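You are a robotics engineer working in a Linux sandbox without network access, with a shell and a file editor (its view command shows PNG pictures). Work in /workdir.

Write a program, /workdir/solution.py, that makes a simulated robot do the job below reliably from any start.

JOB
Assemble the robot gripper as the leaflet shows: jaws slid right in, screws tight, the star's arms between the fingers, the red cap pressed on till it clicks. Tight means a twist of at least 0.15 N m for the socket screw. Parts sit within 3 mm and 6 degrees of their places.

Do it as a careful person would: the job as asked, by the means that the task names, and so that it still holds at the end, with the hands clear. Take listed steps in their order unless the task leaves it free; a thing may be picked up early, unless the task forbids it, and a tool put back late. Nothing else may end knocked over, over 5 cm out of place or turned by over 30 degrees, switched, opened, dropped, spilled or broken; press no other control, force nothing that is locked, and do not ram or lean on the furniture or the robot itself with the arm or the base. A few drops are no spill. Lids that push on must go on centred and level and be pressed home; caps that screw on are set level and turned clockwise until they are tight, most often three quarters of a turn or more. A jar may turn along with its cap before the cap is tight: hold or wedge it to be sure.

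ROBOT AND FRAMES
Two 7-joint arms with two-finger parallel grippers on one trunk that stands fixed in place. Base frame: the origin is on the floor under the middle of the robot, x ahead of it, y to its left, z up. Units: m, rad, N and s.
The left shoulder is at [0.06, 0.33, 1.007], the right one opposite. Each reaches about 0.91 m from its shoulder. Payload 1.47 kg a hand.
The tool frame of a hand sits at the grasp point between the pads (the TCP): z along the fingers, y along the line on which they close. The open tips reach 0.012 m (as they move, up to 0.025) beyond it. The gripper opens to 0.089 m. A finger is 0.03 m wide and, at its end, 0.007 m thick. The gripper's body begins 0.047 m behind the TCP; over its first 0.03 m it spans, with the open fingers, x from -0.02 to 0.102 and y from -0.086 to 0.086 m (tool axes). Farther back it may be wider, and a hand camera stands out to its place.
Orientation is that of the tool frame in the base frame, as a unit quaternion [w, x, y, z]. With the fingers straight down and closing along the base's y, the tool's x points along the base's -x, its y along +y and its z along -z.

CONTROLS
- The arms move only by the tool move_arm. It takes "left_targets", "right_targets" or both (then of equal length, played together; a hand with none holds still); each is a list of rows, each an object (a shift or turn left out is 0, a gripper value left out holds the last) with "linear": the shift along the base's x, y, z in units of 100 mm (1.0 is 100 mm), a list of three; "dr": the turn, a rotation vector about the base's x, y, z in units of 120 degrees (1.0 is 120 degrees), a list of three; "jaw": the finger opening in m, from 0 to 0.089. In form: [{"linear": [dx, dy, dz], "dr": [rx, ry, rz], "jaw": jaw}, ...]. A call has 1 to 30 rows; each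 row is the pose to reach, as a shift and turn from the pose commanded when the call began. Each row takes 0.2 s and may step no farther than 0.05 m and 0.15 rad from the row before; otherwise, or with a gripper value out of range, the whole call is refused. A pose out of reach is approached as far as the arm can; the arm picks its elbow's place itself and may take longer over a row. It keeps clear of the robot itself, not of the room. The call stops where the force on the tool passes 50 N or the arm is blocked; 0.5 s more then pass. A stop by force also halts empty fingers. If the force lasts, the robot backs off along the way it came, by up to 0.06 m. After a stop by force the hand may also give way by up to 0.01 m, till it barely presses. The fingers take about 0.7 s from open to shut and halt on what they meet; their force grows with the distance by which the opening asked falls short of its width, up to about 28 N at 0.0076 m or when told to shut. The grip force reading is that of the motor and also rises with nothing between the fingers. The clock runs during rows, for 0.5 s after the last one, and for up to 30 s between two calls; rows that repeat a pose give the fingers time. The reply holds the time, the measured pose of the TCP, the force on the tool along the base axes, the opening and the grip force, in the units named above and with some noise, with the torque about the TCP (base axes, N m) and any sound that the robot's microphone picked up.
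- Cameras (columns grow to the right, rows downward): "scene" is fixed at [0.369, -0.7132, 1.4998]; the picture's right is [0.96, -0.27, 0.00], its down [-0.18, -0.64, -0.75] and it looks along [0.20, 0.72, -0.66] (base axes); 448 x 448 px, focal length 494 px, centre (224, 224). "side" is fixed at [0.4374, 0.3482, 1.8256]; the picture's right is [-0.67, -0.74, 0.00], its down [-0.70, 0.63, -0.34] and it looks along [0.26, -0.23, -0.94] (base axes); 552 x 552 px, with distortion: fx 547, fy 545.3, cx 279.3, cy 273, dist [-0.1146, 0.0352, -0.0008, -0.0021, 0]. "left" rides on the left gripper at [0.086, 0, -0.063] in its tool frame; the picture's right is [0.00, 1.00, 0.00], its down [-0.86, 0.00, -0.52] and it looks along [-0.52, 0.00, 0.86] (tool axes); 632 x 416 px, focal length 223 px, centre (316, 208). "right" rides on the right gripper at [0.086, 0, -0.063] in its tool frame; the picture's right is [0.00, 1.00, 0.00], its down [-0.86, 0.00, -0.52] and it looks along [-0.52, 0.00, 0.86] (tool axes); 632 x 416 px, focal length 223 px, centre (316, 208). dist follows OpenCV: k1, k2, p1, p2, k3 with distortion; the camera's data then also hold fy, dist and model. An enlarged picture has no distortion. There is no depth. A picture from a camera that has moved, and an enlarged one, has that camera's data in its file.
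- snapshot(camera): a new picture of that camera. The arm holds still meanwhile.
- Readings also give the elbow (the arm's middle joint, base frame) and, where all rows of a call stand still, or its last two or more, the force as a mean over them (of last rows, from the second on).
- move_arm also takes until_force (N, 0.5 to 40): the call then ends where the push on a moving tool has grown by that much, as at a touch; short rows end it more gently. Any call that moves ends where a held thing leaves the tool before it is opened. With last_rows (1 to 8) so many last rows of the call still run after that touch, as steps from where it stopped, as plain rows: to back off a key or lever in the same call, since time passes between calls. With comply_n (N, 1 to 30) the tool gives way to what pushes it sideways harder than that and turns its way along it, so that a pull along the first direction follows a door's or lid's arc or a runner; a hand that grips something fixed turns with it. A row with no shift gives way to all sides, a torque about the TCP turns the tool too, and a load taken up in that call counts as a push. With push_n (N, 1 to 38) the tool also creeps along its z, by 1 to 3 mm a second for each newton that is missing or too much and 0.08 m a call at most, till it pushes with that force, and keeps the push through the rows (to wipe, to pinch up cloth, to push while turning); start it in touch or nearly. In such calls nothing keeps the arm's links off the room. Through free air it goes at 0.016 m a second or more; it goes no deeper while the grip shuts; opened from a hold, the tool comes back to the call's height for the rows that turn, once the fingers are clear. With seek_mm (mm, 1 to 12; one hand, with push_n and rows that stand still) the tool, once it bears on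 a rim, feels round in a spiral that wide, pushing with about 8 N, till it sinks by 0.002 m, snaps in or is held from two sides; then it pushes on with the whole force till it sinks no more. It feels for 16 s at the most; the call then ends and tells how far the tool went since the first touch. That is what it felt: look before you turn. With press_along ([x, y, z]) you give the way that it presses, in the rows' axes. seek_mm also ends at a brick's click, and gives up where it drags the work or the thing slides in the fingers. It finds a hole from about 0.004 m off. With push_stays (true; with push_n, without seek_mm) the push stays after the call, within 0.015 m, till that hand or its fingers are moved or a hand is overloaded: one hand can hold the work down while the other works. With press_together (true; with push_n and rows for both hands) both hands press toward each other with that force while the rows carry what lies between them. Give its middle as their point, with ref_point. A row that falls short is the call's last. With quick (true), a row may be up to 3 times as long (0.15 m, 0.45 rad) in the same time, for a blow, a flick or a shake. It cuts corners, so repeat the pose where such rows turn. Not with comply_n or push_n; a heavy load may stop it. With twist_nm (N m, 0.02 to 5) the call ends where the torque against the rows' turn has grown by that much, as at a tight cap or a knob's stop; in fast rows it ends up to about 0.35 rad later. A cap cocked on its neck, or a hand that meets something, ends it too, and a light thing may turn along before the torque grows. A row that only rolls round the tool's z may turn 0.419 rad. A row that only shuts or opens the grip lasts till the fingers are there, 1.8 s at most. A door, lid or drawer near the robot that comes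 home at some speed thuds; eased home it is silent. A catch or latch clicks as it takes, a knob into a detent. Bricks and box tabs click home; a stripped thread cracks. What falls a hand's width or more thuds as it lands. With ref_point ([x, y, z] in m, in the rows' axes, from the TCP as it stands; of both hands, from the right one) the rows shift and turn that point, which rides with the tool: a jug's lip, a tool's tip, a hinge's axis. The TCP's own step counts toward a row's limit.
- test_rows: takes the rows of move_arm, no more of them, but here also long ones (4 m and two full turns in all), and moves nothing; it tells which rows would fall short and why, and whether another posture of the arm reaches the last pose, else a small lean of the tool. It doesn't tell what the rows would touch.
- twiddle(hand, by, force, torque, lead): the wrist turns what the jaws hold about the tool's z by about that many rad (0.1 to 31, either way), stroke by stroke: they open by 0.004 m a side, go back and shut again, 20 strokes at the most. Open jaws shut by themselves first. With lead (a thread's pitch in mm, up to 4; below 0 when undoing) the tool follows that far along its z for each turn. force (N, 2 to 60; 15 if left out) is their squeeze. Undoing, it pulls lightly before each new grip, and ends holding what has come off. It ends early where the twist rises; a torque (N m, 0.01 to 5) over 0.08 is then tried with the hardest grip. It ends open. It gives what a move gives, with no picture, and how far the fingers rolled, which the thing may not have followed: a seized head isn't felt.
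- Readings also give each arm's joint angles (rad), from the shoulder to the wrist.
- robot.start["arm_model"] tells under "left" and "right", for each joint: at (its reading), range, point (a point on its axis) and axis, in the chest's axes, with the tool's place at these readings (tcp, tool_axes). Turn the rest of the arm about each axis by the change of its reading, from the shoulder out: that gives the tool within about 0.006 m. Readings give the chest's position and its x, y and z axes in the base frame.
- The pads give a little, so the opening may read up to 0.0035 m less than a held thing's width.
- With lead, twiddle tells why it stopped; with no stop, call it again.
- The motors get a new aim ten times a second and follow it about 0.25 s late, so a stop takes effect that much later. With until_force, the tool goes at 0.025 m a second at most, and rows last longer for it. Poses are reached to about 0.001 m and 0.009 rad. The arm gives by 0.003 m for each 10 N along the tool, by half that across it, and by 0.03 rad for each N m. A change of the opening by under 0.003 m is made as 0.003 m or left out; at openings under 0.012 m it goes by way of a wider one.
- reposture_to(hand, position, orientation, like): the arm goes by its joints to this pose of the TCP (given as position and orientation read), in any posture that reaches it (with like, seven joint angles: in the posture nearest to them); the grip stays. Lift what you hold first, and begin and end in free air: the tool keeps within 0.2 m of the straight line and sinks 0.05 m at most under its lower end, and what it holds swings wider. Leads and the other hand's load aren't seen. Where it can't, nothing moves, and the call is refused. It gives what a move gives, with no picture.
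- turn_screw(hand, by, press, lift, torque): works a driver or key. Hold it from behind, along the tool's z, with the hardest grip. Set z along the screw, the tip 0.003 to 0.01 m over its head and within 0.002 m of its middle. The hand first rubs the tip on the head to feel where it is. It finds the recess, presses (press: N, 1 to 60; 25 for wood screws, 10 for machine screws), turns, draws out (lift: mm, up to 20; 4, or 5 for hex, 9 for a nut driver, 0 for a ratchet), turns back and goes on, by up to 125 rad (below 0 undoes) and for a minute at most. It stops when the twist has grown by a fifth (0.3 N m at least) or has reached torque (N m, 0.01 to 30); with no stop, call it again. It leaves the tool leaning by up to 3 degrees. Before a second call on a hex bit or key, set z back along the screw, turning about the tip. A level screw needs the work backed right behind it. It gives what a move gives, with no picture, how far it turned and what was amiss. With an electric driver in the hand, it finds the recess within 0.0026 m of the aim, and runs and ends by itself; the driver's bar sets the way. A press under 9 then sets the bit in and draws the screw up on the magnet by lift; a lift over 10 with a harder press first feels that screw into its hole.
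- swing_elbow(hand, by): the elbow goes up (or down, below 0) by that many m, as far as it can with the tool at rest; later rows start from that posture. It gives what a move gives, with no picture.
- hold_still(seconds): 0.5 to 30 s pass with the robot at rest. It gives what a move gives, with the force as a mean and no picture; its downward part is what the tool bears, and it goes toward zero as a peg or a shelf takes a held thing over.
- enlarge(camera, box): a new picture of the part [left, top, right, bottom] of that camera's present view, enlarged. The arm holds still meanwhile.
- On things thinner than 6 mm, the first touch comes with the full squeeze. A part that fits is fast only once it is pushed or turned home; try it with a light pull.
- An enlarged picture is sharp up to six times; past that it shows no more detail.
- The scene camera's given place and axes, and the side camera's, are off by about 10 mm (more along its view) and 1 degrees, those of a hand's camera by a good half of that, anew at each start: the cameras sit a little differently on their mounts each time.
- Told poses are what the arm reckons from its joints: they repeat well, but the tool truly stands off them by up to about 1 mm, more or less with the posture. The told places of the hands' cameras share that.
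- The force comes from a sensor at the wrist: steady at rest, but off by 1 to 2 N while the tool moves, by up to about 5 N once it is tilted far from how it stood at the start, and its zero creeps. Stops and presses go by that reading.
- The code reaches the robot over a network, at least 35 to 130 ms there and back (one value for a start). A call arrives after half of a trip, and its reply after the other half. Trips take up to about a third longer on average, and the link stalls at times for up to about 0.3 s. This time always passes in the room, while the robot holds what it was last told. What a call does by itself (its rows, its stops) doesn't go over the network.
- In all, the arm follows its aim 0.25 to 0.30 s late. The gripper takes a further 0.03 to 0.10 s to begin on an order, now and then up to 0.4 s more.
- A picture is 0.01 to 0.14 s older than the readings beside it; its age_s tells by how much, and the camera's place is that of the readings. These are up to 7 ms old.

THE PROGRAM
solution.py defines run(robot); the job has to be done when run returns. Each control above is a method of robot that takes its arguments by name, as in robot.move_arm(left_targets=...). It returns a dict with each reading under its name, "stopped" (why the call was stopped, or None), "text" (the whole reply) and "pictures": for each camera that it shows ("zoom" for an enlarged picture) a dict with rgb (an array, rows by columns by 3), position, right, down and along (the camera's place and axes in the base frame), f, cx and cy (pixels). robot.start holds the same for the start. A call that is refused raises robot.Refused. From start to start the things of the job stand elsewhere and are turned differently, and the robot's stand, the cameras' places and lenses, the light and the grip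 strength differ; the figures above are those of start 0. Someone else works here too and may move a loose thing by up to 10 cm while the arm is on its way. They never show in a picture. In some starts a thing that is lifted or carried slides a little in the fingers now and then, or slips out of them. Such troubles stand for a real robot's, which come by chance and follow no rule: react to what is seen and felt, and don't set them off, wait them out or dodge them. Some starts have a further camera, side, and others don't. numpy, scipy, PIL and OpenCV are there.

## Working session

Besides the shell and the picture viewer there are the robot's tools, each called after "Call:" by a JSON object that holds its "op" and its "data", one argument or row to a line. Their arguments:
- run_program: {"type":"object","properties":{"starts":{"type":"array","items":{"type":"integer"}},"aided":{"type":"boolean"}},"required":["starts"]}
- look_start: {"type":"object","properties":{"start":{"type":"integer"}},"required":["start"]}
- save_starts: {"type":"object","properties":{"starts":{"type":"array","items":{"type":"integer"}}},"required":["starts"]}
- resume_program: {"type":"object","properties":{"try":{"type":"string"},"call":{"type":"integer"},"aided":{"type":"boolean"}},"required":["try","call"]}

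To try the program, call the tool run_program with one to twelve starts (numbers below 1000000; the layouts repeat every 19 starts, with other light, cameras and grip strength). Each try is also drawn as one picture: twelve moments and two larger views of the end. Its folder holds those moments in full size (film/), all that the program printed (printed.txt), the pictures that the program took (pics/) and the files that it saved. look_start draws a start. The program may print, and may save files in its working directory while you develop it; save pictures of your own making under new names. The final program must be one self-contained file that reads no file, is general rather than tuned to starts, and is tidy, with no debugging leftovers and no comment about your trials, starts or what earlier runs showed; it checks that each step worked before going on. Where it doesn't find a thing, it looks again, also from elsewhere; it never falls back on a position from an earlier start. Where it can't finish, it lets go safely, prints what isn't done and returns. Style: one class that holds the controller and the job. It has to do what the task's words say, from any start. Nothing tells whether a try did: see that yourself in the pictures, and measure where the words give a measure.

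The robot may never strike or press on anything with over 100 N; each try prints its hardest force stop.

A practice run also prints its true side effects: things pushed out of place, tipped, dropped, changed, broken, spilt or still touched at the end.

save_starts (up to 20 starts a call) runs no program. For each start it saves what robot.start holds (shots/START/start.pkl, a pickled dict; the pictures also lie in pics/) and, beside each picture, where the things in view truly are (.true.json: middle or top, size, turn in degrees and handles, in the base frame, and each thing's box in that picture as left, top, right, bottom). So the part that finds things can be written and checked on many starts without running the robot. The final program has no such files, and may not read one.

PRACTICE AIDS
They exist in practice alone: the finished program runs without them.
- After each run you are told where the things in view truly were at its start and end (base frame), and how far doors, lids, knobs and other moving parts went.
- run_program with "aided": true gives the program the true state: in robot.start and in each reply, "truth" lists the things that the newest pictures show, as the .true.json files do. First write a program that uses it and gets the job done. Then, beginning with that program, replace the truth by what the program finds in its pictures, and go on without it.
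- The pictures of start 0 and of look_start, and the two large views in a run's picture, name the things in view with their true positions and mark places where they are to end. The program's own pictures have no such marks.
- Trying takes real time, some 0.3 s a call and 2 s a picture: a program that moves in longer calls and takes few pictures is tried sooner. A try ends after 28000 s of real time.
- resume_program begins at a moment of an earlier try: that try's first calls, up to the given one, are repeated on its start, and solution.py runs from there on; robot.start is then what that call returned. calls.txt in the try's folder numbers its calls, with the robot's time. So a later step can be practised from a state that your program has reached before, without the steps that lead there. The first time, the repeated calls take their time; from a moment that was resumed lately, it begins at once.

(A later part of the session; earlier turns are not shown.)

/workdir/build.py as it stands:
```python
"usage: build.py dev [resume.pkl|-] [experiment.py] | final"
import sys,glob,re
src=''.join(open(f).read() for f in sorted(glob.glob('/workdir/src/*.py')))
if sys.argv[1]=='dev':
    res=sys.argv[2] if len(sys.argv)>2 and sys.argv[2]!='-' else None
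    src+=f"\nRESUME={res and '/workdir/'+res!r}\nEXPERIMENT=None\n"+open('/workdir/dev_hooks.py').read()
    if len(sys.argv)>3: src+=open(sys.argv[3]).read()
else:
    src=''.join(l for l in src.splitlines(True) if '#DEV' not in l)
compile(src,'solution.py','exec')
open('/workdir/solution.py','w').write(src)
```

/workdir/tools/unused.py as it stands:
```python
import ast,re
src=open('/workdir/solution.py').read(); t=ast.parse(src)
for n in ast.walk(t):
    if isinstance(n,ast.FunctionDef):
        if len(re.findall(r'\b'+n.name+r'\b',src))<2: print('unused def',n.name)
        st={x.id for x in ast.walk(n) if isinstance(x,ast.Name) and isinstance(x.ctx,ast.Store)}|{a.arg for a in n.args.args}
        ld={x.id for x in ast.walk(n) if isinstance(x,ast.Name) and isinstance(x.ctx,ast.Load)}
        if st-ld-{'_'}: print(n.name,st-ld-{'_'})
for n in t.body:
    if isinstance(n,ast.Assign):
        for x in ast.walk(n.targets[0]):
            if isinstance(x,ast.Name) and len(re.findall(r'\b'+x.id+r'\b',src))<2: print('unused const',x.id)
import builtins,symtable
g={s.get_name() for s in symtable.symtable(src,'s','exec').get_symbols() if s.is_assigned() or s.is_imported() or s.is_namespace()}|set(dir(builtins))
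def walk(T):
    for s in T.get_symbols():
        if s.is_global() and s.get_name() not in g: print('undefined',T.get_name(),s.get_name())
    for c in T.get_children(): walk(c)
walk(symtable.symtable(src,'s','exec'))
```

```bash
cd /workdir && python3 build.py final && python3 tools/unused.py; grep -nE "DEV|note\(|show\(|checkpoint|truth|pickle|open\(|traceback|start [0-9]|trial|debug|TODO" solution.py; awk 'length>120' solution.py | wc -l; wc -l solution.py; grep -n "^class \|^import\|^from" solution.py; sed -n 1,40p solution.py; grep -n "^\s*#" solution.py | cut -c1-150
```

```text
unused def __init__
0
2308 solution.py
8:import contextlib
9:import functools
10:import itertools
11:from types import SimpleNamespace as Record
13:import cv2
14:import numpy as np
15:from scipy import ndimage
16:from scipy.spatial import ConvexHull
17:from scipy.spatial.transform import Rotation
1143:class GripperAssembly:
"""Assembles the three-jaw robot gripper that the leaflet shows.

Every thing on the bench has a solid model. The models' edges are fitted to the
hand cameras' pictures to calibrate the cameras, to find the parts, to measure how
a part sits in the fingers and to check it in its place. The same models keep the
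hands clear when grasps are planned.
"""
import contextlib
import functools
import itertools
from types import SimpleNamespace as Record

import cv2
import numpy as np
from scipy import ndimage
from scipy.spatial import ConvexHull
from scipy.spatial.transform import Rotation

MM = 1e-3
DEG = np.pi / 180
UP = np.array([0.0, 0.0, 1.0])
HANDS = ("left", "right")


# ---------------------------------------------------------------- poses (4 x 4)

def pose(shift=(0, 0, 0), turn=(0, 0, 0)):
    result = np.eye(4)
    result[:3, :3] = cv2.Rodrigues(np.array(turn, float))[0]
    result[:3, 3] = shift
    return result


def mm(x=0.0, y=0.0, z=0.0, rx=0.0, ry=0.0, rz=0.0):
    """A pose from millimetres and degrees."""
    return pose(np.array([x, y, z]) * MM, np.array([rx, ry, rz]) * DEG)


def inv(frame):
    result = np.eye(4)
25:# ---------------------------------------------------------------- poses (4 x 4)
103:# ---------------------------------------------------------------- solid models
345:# ---------------------------------------------------------------- the things of the job (mm)
438:# Opposite faces to grip by: a frame midway between them with its y across, the width between them,
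439:# and the faces' extent along that frame's x and z.
456:# ---------------------------------------------------------------- the robot's hand
553:# ---------------------------------------------------------------- fitting models to pictures
731:# ---------------------------------------------------------------- searching pictures for models
1082:# ---------------------------------------------------------------- the job
1086:# In the leaflet's order: what each part sits on, its poses there, how far (mm) it goes in and how far it must be
1087:# guided; the rest of the way it slides by itself.
1100:# How much play (mm along and degrees about its own axes) a thing has in its place, and where it may stray to.
1121:# How far over its seat a part is let go where the fingers can't follow it.
1123:# At what angle from the upright and how far over the bench a part that is upside down is let go to tip over.
1162:    # ------------------------------------------------------------ arms
1377:    # ------------------------------------------------------------ pictures
1414:    # ------------------------------------------------------------ finding things
1558:    # ------------------------------------------------------------ planning grasps
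1703:    # ------------------------------------------------------------ measuring things
1801:    # ------------------------------------------------------------ handling things
1926:    # ------------------------------------------------------------ the key
2081:    # ------------------------------------------------------------ the leaflet's steps
2171:    # ------------------------------------------------------------ checking and mending
2238:    # ------------------------------------------------------------ the whole job
```

Call:
{"op": "run_program", "data": {
  "starts": [42,19,21,24,26,27,28,32]
}}

```text
start 42: the program ran to its end; ended at 2805 s after 1415 calls; force stops 0; side effects: none; picture: runs/035_start42/film.png
truly, at the start (base frame, m): bronze guide sleeve middle [0.757, 0.412, 0.752], turned -26.0 degrees; piston middle [0.831, 0.175, 0.796], turned -164.0 degrees; blue chip cover middle [0.565, 0.072, 0.748], turned 90.0 degrees; black base jaw middle [0.615, 0.221, 0.755], turned -30.0 degrees; dowel pin middle [0.736, -0.34, 0.751], turned -102.0 degrees; aluminium finger middle [0.73, 0.183, 0.771], turned 121.0 degrees; black base jaw middle [0.552, 0.295, 0.755], turned 107.0 degrees; dowel pin middle [0.739, -0.171, 0.751], turned -67.0 degrees; aluminium finger middle [0.773, 0.312, 0.771], turned -162.0 degrees; black base jaw middle [0.57, 0.415, 0.755], turned -126.0 degrees; dowel pin middle [0.492, 0.089, 0.751], turned 72.0 degrees; aluminium finger middle [0.718, 0.301, 0.771], turned -105.0 degrees; brass pusher star middle [0.714, -0.322, 0.747], turned -56.0 degrees; socket screw middle [0.615, -0.155, 0.758], turned -90.0 degrees; socket screw middle [0.615, -0.195, 0.758], turned -90.0 degrees; socket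 screw middle [0.615, -0.235, 0.758], turned -90.0 degrees
truly, at the end (base frame, m): bronze guide sleeve middle [0.71, 0.05, 0.792], turned -71.0 degrees; piston middle [0.71, 0.05, 0.835], turned 139.0 degrees; blue chip cover middle [0.71, 0.05, 0.832], turned -135.0 degrees; black base jaw middle [0.691, 0.017, 0.821], turned -121.0 degrees; dowel pin middle [0.763, 0.05, 0.836], turned -20.0 degrees; aluminium finger middle [0.688, 0.088, 0.868], turned 122.0 degrees; black base jaw middle [0.749, 0.05, 0.821], turned 0.0 degrees; dowel pin middle [0.683, 0.004, 0.836], turned -97.0 degrees; aluminium finger middle [0.688, 0.012, 0.868], turned -121.0 degrees; black base jaw middle [0.69, 0.084, 0.821], turned 119.0 degrees; dowel pin middle [0.683, 0.096, 0.836], turned 85.0 degrees; aluminium finger middle [0.754, 0.05, 0.868], turned -1.0 degrees; brass pusher star middle [0.717, 0.039, 0.875], turned 30.0 degrees; socket screw middle [0.744, 0.05, 0.844], turned 34.0 degrees; socket screw middle [0.693, 0.021, 0.844], turned -53.0 degrees; socket screw middle [0.693, 0.079, 0.844], turned 146.0 degrees
Setback: the sleeve is not where it was
Setback: the jaw slipped out of the fingers
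Setback: the screw is not where it was
The gripper is assembled.

start 19: the program ran to its end; ended at 2476 s after 1181 calls; force stops 0; side effects: none; picture: runs/035_start19/film.png
truly, at the start (base frame, m): bronze guide sleeve middle [0.858, 0.381, 0.752], turned 159.0 degrees; piston middle [0.586, 0.166, 0.796], turned 48.0 degrees; blue chip cover middle [0.808, 0.148, 0.748], turned -140.0 degrees; black base jaw middle [0.505, 0.173, 0.755], turned -1.0 degrees; dowel pin middle [0.686, -0.154, 0.751], turned 35.0 degrees; aluminium finger middle [0.678, 0.248, 0.771], turned -7.0 degrees; black base jaw middle [0.485, 0.232, 0.755], turned 133.0 degrees; dowel pin middle [0.443, -0.107, 0.751], turned 35.0 degrees; aluminium finger middle [0.739, 0.216, 0.771], turned 106.0 degrees; black base jaw middle [0.527, 0.331, 0.755], turned -100.0 degrees; dowel pin middle [0.496, -0.056, 0.751], turned 56.0 degrees; aluminium finger middle [0.631, 0.308, 0.771], turned -158.0 degrees; brass pusher star middle [0.657, -0.287, 0.747], turned 142.0 degrees; socket screw middle [0.565, -0.155, 0.758], turned -90.0 degrees; socket screw middle [0.565, -0.195, 0.758], turned -90.0 degrees; socket screw middle [0.565, -0.235, 0.758], turned -90.0 degrees
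truly, at the end (base frame, m): bronze guide sleeve middle [0.66, 0.05, 0.792], turned -137.0 degrees; piston middle [0.661, 0.05, 0.835], turned 35.0 degrees; blue chip cover middle [0.661, 0.05, 0.832], turned 78.0 degrees; black base jaw middle [0.641, 0.017, 0.821], turned -121.0 degrees; dowel pin middle [0.714, 0.05, 0.836], turned 136.0 degrees; aluminium finger middle [0.638, 0.012, 0.868], turned -122.0 degrees; black base jaw middle [0.641, 0.083, 0.821], turned 119.0 degrees; dowel pin middle [0.634, 0.004, 0.836], turned 87.0 degrees; aluminium finger middle [0.705, 0.05, 0.868], turned -1.0 degrees; black base jaw middle [0.699, 0.05, 0.821], turned -1.0 degrees; dowel pin middle [0.634, 0.096, 0.836], turned 69.0 degrees; aluminium finger middle [0.639, 0.088, 0.868], turned 120.0 degrees; brass pusher star middle [0.667, 0.039, 0.875], turned 30.0 degrees; socket screw middle [0.694, 0.05, 0.844], turned 46.0 degrees; socket screw middle [0.643, 0.079, 0.844], turned 161.0 degrees; socket screw middle [0.644, 0.021, 0.844], turned 33.0 degrees
The gripper is assembled.

start 21: the program ran to its end; ended at 1980 s after 878 calls; force stops 0; side effects: none; picture: runs/035_start21/film.png
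truly, at the start (base frame, m): bronze guide sleeve middle [0.761, -0.008, 0.752], turned -80.0 degrees; piston middle [0.725, -0.15, 0.796], turned -150.0 degrees; blue chip cover middle [0.623, -0.223, 0.748], turned 100.0 degrees; black base jaw middle [0.472, -0.011, 0.755], turned 3.0 degrees; dowel pin middle [0.417, -0.347, 0.751], turned 140.0 degrees; aluminium finger middle [0.695, 0.08, 0.771], turned -23.0 degrees; black base jaw middle [0.453, 0.062, 0.755], turned 157.0 degrees; dowel pin middle [0.405, -0.158, 0.751], turned -172.0 degrees; aluminium finger middle [0.598, 0.085, 0.771], turned 129.0 degrees; black base jaw middle [0.434, 0.161, 0.755], turned -128.0 degrees; dowel pin middle [0.591, -0.54, 0.751], turned 119.0 degrees; aluminium finger middle [0.69, 0.191, 0.771], turned -89.0 degrees; brass pusher star middle [0.609, -0.451, 0.747], turned -98.0 degrees; socket screw middle [0.533, -0.303, 0.756], turned 48.0 degrees; socket screw middle [0.515, -0.345, 0.758], turned -90.0 degrees; socket screw middle [0.515, -0.385, 0.758], turned -90.0 degrees
truly, at the end (base frame, m): bronze guide sleeve middle [0.61, -0.1, 0.792], turned -175.0 degrees; piston middle [0.61, -0.1, 0.835], turned -118.0 degrees; blue chip cover middle [0.61, -0.1, 0.832], turned 81.0 degrees; black base jaw middle [0.649, -0.1, 0.821], turned -1.0 degrees; dowel pin middle [0.583, -0.054, 0.836], turned -134.0 degrees; aluminium finger middle [0.588, -0.138, 0.868], turned -121.0 degrees; black base jaw middle [0.591, -0.133, 0.821], turned -121.0 degrees; dowel pin middle [0.583, -0.146, 0.836], turned 113.0 degrees; aluminium finger middle [0.588, -0.062, 0.868], turned 121.0 degrees; black base jaw middle [0.59, -0.067, 0.821], turned 120.0 degrees; dowel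 pin middle [0.663, -0.101, 0.836], turned 155.0 degrees; aluminium finger middle [0.654, -0.1, 0.868], turned -2.0 degrees; brass pusher star middle [0.598, -0.1, 0.875], turned -90.0 degrees; socket screw middle [0.593, -0.071, 0.844], turned 71.0 degrees; socket screw middle [0.644, -0.1, 0.844], turned 2.0 degrees; socket screw middle [0.593, -0.129, 0.844], turned 57.0 degrees
Setback: the jaw is not where it was
The gripper is assembled.

start 24: the program ran to its end; ended at 1828 s after 782 calls; force stops 0; side effects: none; picture: runs/035_start24/film.png
truly, at the start (base frame, m): bronze guide sleeve middle [0.589, 0.022, 0.752], turned -10.0 degrees; piston middle [0.562, 0.166, 0.796], turned 78.0 degrees; blue chip cover middle [0.555, -0.188, 0.748], turned 154.0 degrees; black base jaw middle [0.375, 0.152, 0.755], turned 133.0 degrees; dowel pin middle [0.42, -0.339, 0.751], turned 56.0 degrees; aluminium finger middle [0.467, 0.194, 0.771], turned 23.0 degrees; black base jaw middle [0.315, 0.273, 0.755], turned 41.0 degrees; dowel pin middle [0.536, -0.376, 0.751], turned -71.0 degrees; aluminium finger middle [0.514, 0.25, 0.771], turned 99.0 degrees; black base jaw middle [0.31, 0.344, 0.755], turned -139.0 degrees; dowel pin middle [0.368, -0.134, 0.751], turned -117.0 degrees; aluminium finger middle [0.483, 0.309, 0.771], turned -95.0 degrees; brass pusher star middle [0.416, -0.382, 0.747], turned -68.0 degrees; socket screw middle [0.365, -0.205, 0.758], turned -90.0 degrees; socket screw middle [0.365, -0.245, 0.758], turned -90.0 degrees; socket screw middle [0.365, -0.285, 0.758], turned -90.0 degrees
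truly, at the end (base frame, m): bronze guide sleeve middle [0.46, 0.0, 0.792], turned 7.0 degrees; piston middle [0.46, 0.0, 0.835], turned 58.0 degrees; blue chip cover middle [0.46, 0.0, 0.832], turned -115.0 degrees; black base jaw middle [0.441, 0.033, 0.821], turned 120.0 degrees; dowel pin middle [0.434, 0.046, 0.836], turned 117.0 degrees; aluminium finger middle [0.504, 0.0, 0.868], turned 0.0 degrees; black base jaw middle [0.498, 0.0, 0.821], turned -1.0 degrees; dowel pin middle [0.513, 0.0, 0.836], turned -57.0 degrees; aluminium finger middle [0.438, 0.038, 0.868], turned 121.0 degrees; black base jaw middle [0.44, -0.034, 0.821], turned -121.0 degrees; dowel pin middle [0.433, -0.046, 0.836], turned -126.0 degrees; aluminium finger middle [0.438, -0.038, 0.868], turned -121.0 degrees; brass pusher star middle [0.466, -0.011, 0.875], turned 30.0 degrees; socket screw middle [0.443, -0.029, 0.844], turned 2.0 degrees; socket screw middle [0.493, 0.0, 0.844], turned -28.0 degrees; socket screw middle [0.443, 0.029, 0.844], turned -20.0 degrees
The gripper is assembled.

start 26: the program ran to its end; ended at 2444 s after 1143 calls; force stops 0; side effects: none; picture: runs/035_start26/film.png
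truly, at the start (base frame, m): bronze guide sleeve middle [0.581, -0.009, 0.752], turned 73.0 degrees; piston middle [0.828, 0.218, 0.796], turned 16.0 degrees; blue chip cover middle [0.84, 0.051, 0.748], turned -2.0 degrees; black base jaw middle [0.596, 0.126, 0.755], turned -10.0 degrees; dowel pin middle [0.538, -0.309, 0.751], turned -124.0 degrees; aluminium finger middle [0.729, 0.123, 0.771], turned 11.0 degrees; black base jaw middle [0.589, 0.204, 0.755], turned 143.0 degrees; dowel pin middle [0.497, -0.101, 0.751], turned 97.0 degrees; aluminium finger middle [0.746, 0.232, 0.771], turned 100.0 degrees; black base jaw middle [0.626, 0.299, 0.755], turned -105.0 degrees; dowel pin middle [0.76, -0.296, 0.751], turned -64.0 degrees; aluminium finger middle [0.71, 0.339, 0.771], turned -120.0 degrees; brass pusher star middle [0.702, -0.406, 0.747], turned -91.0 degrees; socket screw middle [0.615, -0.255, 0.758], turned -90.0 degrees; socket screw middle [0.615, -0.295, 0.758], turned -90.0 degrees; socket screw middle [0.615, -0.335, 0.758], turned -90.0 degrees
truly, at the end (base frame, m): bronze guide sleeve middle [0.71, -0.05, 0.792], turned -2.0 degrees; piston middle [0.711, -0.049, 0.835], turned -9.0 degrees; blue chip cover middle [0.711, -0.049, 0.832], turned -65.0 degrees; black base jaw middle [0.691, -0.083, 0.821], turned -121.0 degrees; dowel pin middle [0.683, -0.004, 0.836], turned 47.0 degrees; aluminium finger middle [0.755, -0.05, 0.868], turned -1.0 degrees; black base jaw middle [0.75, -0.05, 0.821], turned 0.0 degrees; dowel pin middle [0.684, -0.095, 0.836], turned 89.0 degrees; aluminium finger middle [0.688, -0.012, 0.868], turned 121.0 degrees; black base jaw middle [0.69, -0.017, 0.821], turned 120.0 degrees; dowel pin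 middle [0.764, -0.05, 0.836], turned -84.0 degrees; aluminium finger middle [0.689, -0.087, 0.868], turned -121.0 degrees; brass pusher star middle [0.698, -0.049, 0.875], turned -90.0 degrees; socket screw middle [0.694, -0.078, 0.844], turned 48.0 degrees; socket screw middle [0.693, -0.021, 0.844], turned -78.0 degrees; socket screw middle [0.745, -0.05, 0.844], turned -144.0 degrees
The gripper is assembled.

start 27: the program ran to its end; ended at 1764 s after 782 calls; force stops 0; side effects: none; picture: runs/035_start27/film.png
truly, at the start (base frame, m): bronze guide sleeve middle [0.687, 0.053, 0.752], turned 21.0 degrees; piston middle [0.725, 0.188, 0.796], turned -73.0 degrees; blue chip cover middle [0.685, -0.076, 0.748], turned -169.0 degrees; black base jaw middle [0.506, 0.116, 0.755], turned -15.0 degrees; dowel pin middle [0.381, 0.083, 0.751], turned 159.0 degrees; aluminium finger middle [0.569, 0.179, 0.771], turned -32.0 degrees; black base jaw middle [0.466, 0.22, 0.755], turned 115.0 degrees; dowel pin middle [0.431, -0.146, 0.751], turned 88.0 degrees; aluminium finger middle [0.552, 0.245, 0.771], turned 91.0 degrees; black base jaw middle [0.445, 0.344, 0.755], turned -150.0 degrees; dowel pin middle [0.61, -0.363, 0.751], turned 59.0 degrees; aluminium finger middle [0.568, 0.38, 0.771], turned 43.0 degrees; brass pusher star middle [0.526, -0.392, 0.747], turned -77.0 degrees; socket screw middle [0.465, -0.205, 0.758], turned -90.0 degrees; socket screw middle [0.465, -0.245, 0.758], turned -90.0 degrees; socket screw middle [0.47, -0.307, 0.756], turned -120.0 degrees
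truly, at the end (base frame, m): bronze guide sleeve middle [0.56, -0.001, 0.792], turned 6.0 degrees; piston middle [0.56, 0.0, 0.835], turned -88.0 degrees; blue chip cover middle [0.56, 0.0, 0.832], turned -57.0 degrees; black base jaw middle [0.599, 0.0, 0.821], turned -1.0 degrees; dowel pin middle [0.533, -0.046, 0.836], turned 136.0 degrees; aluminium finger middle [0.605, -0.001, 0.868], turned 0.0 degrees; black base jaw middle [0.541, -0.033, 0.821], turned -121.0 degrees; dowel pin middle [0.533, 0.047, 0.836], turned 104.0 degrees; aluminium finger middle [0.537, 0.039, 0.868], turned 120.0 degrees; black base jaw middle [0.54, 0.034, 0.821], turned 121.0 degrees; dowel pin middle [0.613, -0.001, 0.836], turned 96.0 degrees; aluminium finger middle [0.538, -0.039, 0.868], turned -123.0 degrees; brass pusher star middle [0.566, -0.011, 0.875], turned 30.0 degrees; socket screw middle [0.542, 0.03, 0.844], turned 15.0 degrees; socket screw middle [0.594, 0.0, 0.844], turned 45.0 degrees; socket screw middle [0.543, -0.029, 0.844], turned 101.0 degrees
The gripper is assembled.

start 28: the program ran to its end; ended at 1915 s after 826 calls; force stops 0; side effects: none; picture: runs/035_start28/film.png
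truly, at the start (base frame, m): bronze guide sleeve middle [0.483, 0.502, 0.752], turned 24.0 degrees; piston middle [0.668, -0.106, 0.796], turned -142.0 degrees; blue chip cover middle [0.601, 0.172, 0.748], turned 142.0 degrees; black base jaw middle [0.39, 0.183, 0.755], turned -8.0 degrees; dowel pin middle [0.615, -0.246, 0.751], turned -16.0 degrees; aluminium finger middle [0.595, 0.26, 0.771], turned 154.0 degrees; black base jaw middle [0.488, 0.206, 0.755], turned 107.0 degrees; dowel pin middle [0.502, -0.226, 0.751], turned -63.0 degrees; aluminium finger middle [0.641, 0.346, 0.771], turned 111.0 degrees; black base jaw middle [0.424, 0.401, 0.755], turned -93.0 degrees; dowel pin middle [0.369, -0.142, 0.751], turned 7.0 degrees; aluminium finger middle [0.601, 0.417, 0.771], turned -142.0 degrees; brass pusher star middle [0.571, -0.349, 0.747], turned -116.0 degrees; socket screw middle [0.465, -0.155, 0.758], turned -90.0 degrees; socket screw middle [0.484, -0.187, 0.756], turned -37.0 degrees; socket screw middle [0.465, -0.235, 0.758], turned -90.0 degrees
truly, at the end (base frame, m): bronze guide sleeve middle [0.56, 0.05, 0.792], turned -58.0 degrees; piston middle [0.56, 0.05, 0.835], turned -130.0 degrees; blue chip cover middle [0.56, 0.05, 0.832], turned 120.0 degrees; black base jaw middle [0.541, 0.016, 0.821], turned -120.0 degrees; dowel pin middle [0.534, 0.004, 0.836], turned 11.0 degrees; aluminium finger middle [0.538, 0.011, 0.868], turned -120.0 degrees; black base jaw middle [0.599, 0.049, 0.821], turned 0.0 degrees; dowel pin middle [0.533, 0.096, 0.836], turned 23.0 degrees; aluminium finger middle [0.604, 0.049, 0.868], turned -1.0 degrees; black base jaw middle [0.541, 0.084, 0.821], turned 120.0 degrees; dowel pin middle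 [0.613, 0.049, 0.836], turned 37.0 degrees; aluminium finger middle [0.538, 0.089, 0.868], turned 120.0 degrees; brass pusher star middle [0.548, 0.05, 0.875], turned -90.0 degrees; socket screw middle [0.543, 0.079, 0.844], turned -18.0 degrees; socket screw middle [0.543, 0.02, 0.844], turned 112.0 degrees; socket screw middle [0.594, 0.049, 0.844], turned 51.0 degrees
Setback: the jaw is not where it was
The gripper is assembled.

start 32: the program ran to its end; ended at 1867 s after 837 calls; force stops 0; side effects: none; picture: runs/035_start32/film.png
truly, at the start (base frame, m): bronze guide sleeve middle [0.485, -0.026, 0.752], turned -166.0 degrees; piston middle [0.64, 0.213, 0.796], turned -175.0 degrees; blue chip cover middle [0.697, -0.29, 0.748], turned -131.0 degrees; black base jaw middle [0.561, -0.039, 0.755], turned -2.0 degrees; dowel pin middle [0.522, -0.462, 0.751], turned -138.0 degrees; aluminium finger middle [0.492, 0.039, 0.771], turned -16.0 degrees; black base jaw middle [0.398, 0.008, 0.755], turned 99.0 degrees; dowel pin middle [0.524, -0.38, 0.751], turned 117.0 degrees; aluminium finger middle [0.644, 0.116, 0.771], turned 153.0 degrees; black base jaw middle [0.457, 0.166, 0.755], turned -156.0 degrees; dowel pin middle [0.344, -0.442, 0.751], turned 99.0 degrees; aluminium finger middle [0.539, 0.178, 0.771], turned -33.0 degrees; brass pusher star middle [0.53, -0.522, 0.747], turned -77.0 degrees; socket screw middle [0.465, -0.355, 0.758], turned -90.0 degrees; socket screw middle [0.465, -0.395, 0.758], turned -90.0 degrees; socket screw middle [0.465, -0.435, 0.758], turned -90.0 degrees
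truly, at the end (base frame, m): bronze guide sleeve middle [0.56, -0.15, 0.792], turned 174.0 degrees; piston middle [0.56, -0.151, 0.835], turned -162.0 degrees; blue chip cover middle [0.56, -0.15, 0.832], turned -68.0 degrees; black base jaw middle [0.541, -0.117, 0.821], turned 121.0 degrees; dowel pin middle [0.613, -0.15, 0.836], turned -75.0 degrees; aluminium finger middle [0.604, -0.15, 0.868], turned 0.0 degrees; black base jaw middle [0.599, -0.15, 0.821], turned 0.0 degrees; dowel pin middle [0.533, -0.105, 0.836], turned -141.0 degrees; aluminium finger middle [0.538, -0.113, 0.868], turned 121.0 degrees; black base jaw middle [0.54, -0.184, 0.821], turned -120.0 degrees; dowel pin middle [0.533, -0.196, 0.836], turned 63.0 degrees; aluminium finger middle [0.538, -0.188, 0.868], turned -120.0 degrees; brass pusher star middle [0.567, -0.161, 0.875], turned 30.0 degrees; socket screw middle [0.594, -0.15, 0.844], turned -8.0 degrees; socket screw middle [0.543, -0.18, 0.844], turned 69.0 degrees; socket screw middle [0.543, -0.122, 0.844], turned -51.0 degrees
Setback: the cap slipped out of the fingers
The gripper is assembled.
```

```bash
cd /workdir && ls runs/035_start42 && for s in 42 19 21 24 26 27 28 32; do ls runs/035_start$s/pics/*_zoom.png | sort -t/ -k4 -n | tail -2 | head -1; done > /tmp/l.txt; cat /tmp/l.txt; python3 tools/mont.py v/m.png 3 0.7 $(cat /tmp/l.txt); python3 tools/mont.py v/m2.png 4 0.8 runs/035_start{42,19,21,24,26,27,28,32}/film/11_*.png; cat tools/mont.py
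```

```text
calls.txt
film
film.png
pics
printed.txt
solution.py
runs/035_start42/pics/1479_zoom.png
runs/035_start19/pics/1244_zoom.png
runs/035_start21/pics/935_zoom.png
runs/035_start24/pics/836_zoom.png
runs/035_start26/pics/1202_zoom.png
runs/035_start27/pics/836_zoom.png
runs/035_start28/pics/884_zoom.png
runs/035_start32/pics/894_zoom.png
import sys
from PIL import Image
def mont(files, out, cols=3, scale=1.0):
    ims=[Image.open(f).convert('RGB') for f in files]
    if scale!=1: ims=[i.resize((int(i.width*scale),int(i.height*scale)),Image.LANCZOS) for i in ims]
    w=max(i.width for i in ims); h=max(i.height for i in ims)
    rows=(len(ims)+cols-1)//cols
    M=Image.new('RGB',(w*cols,h*rows))
    for k,i in enumerate(ims): M.paste(i,((k%cols)*w,(k//cols)*h))
    M.save(out)
if __name__=='__main__':
    mont(sys.argv[4:], sys.argv[1], int(sys.argv[2]), float(sys.argv[3]))
```

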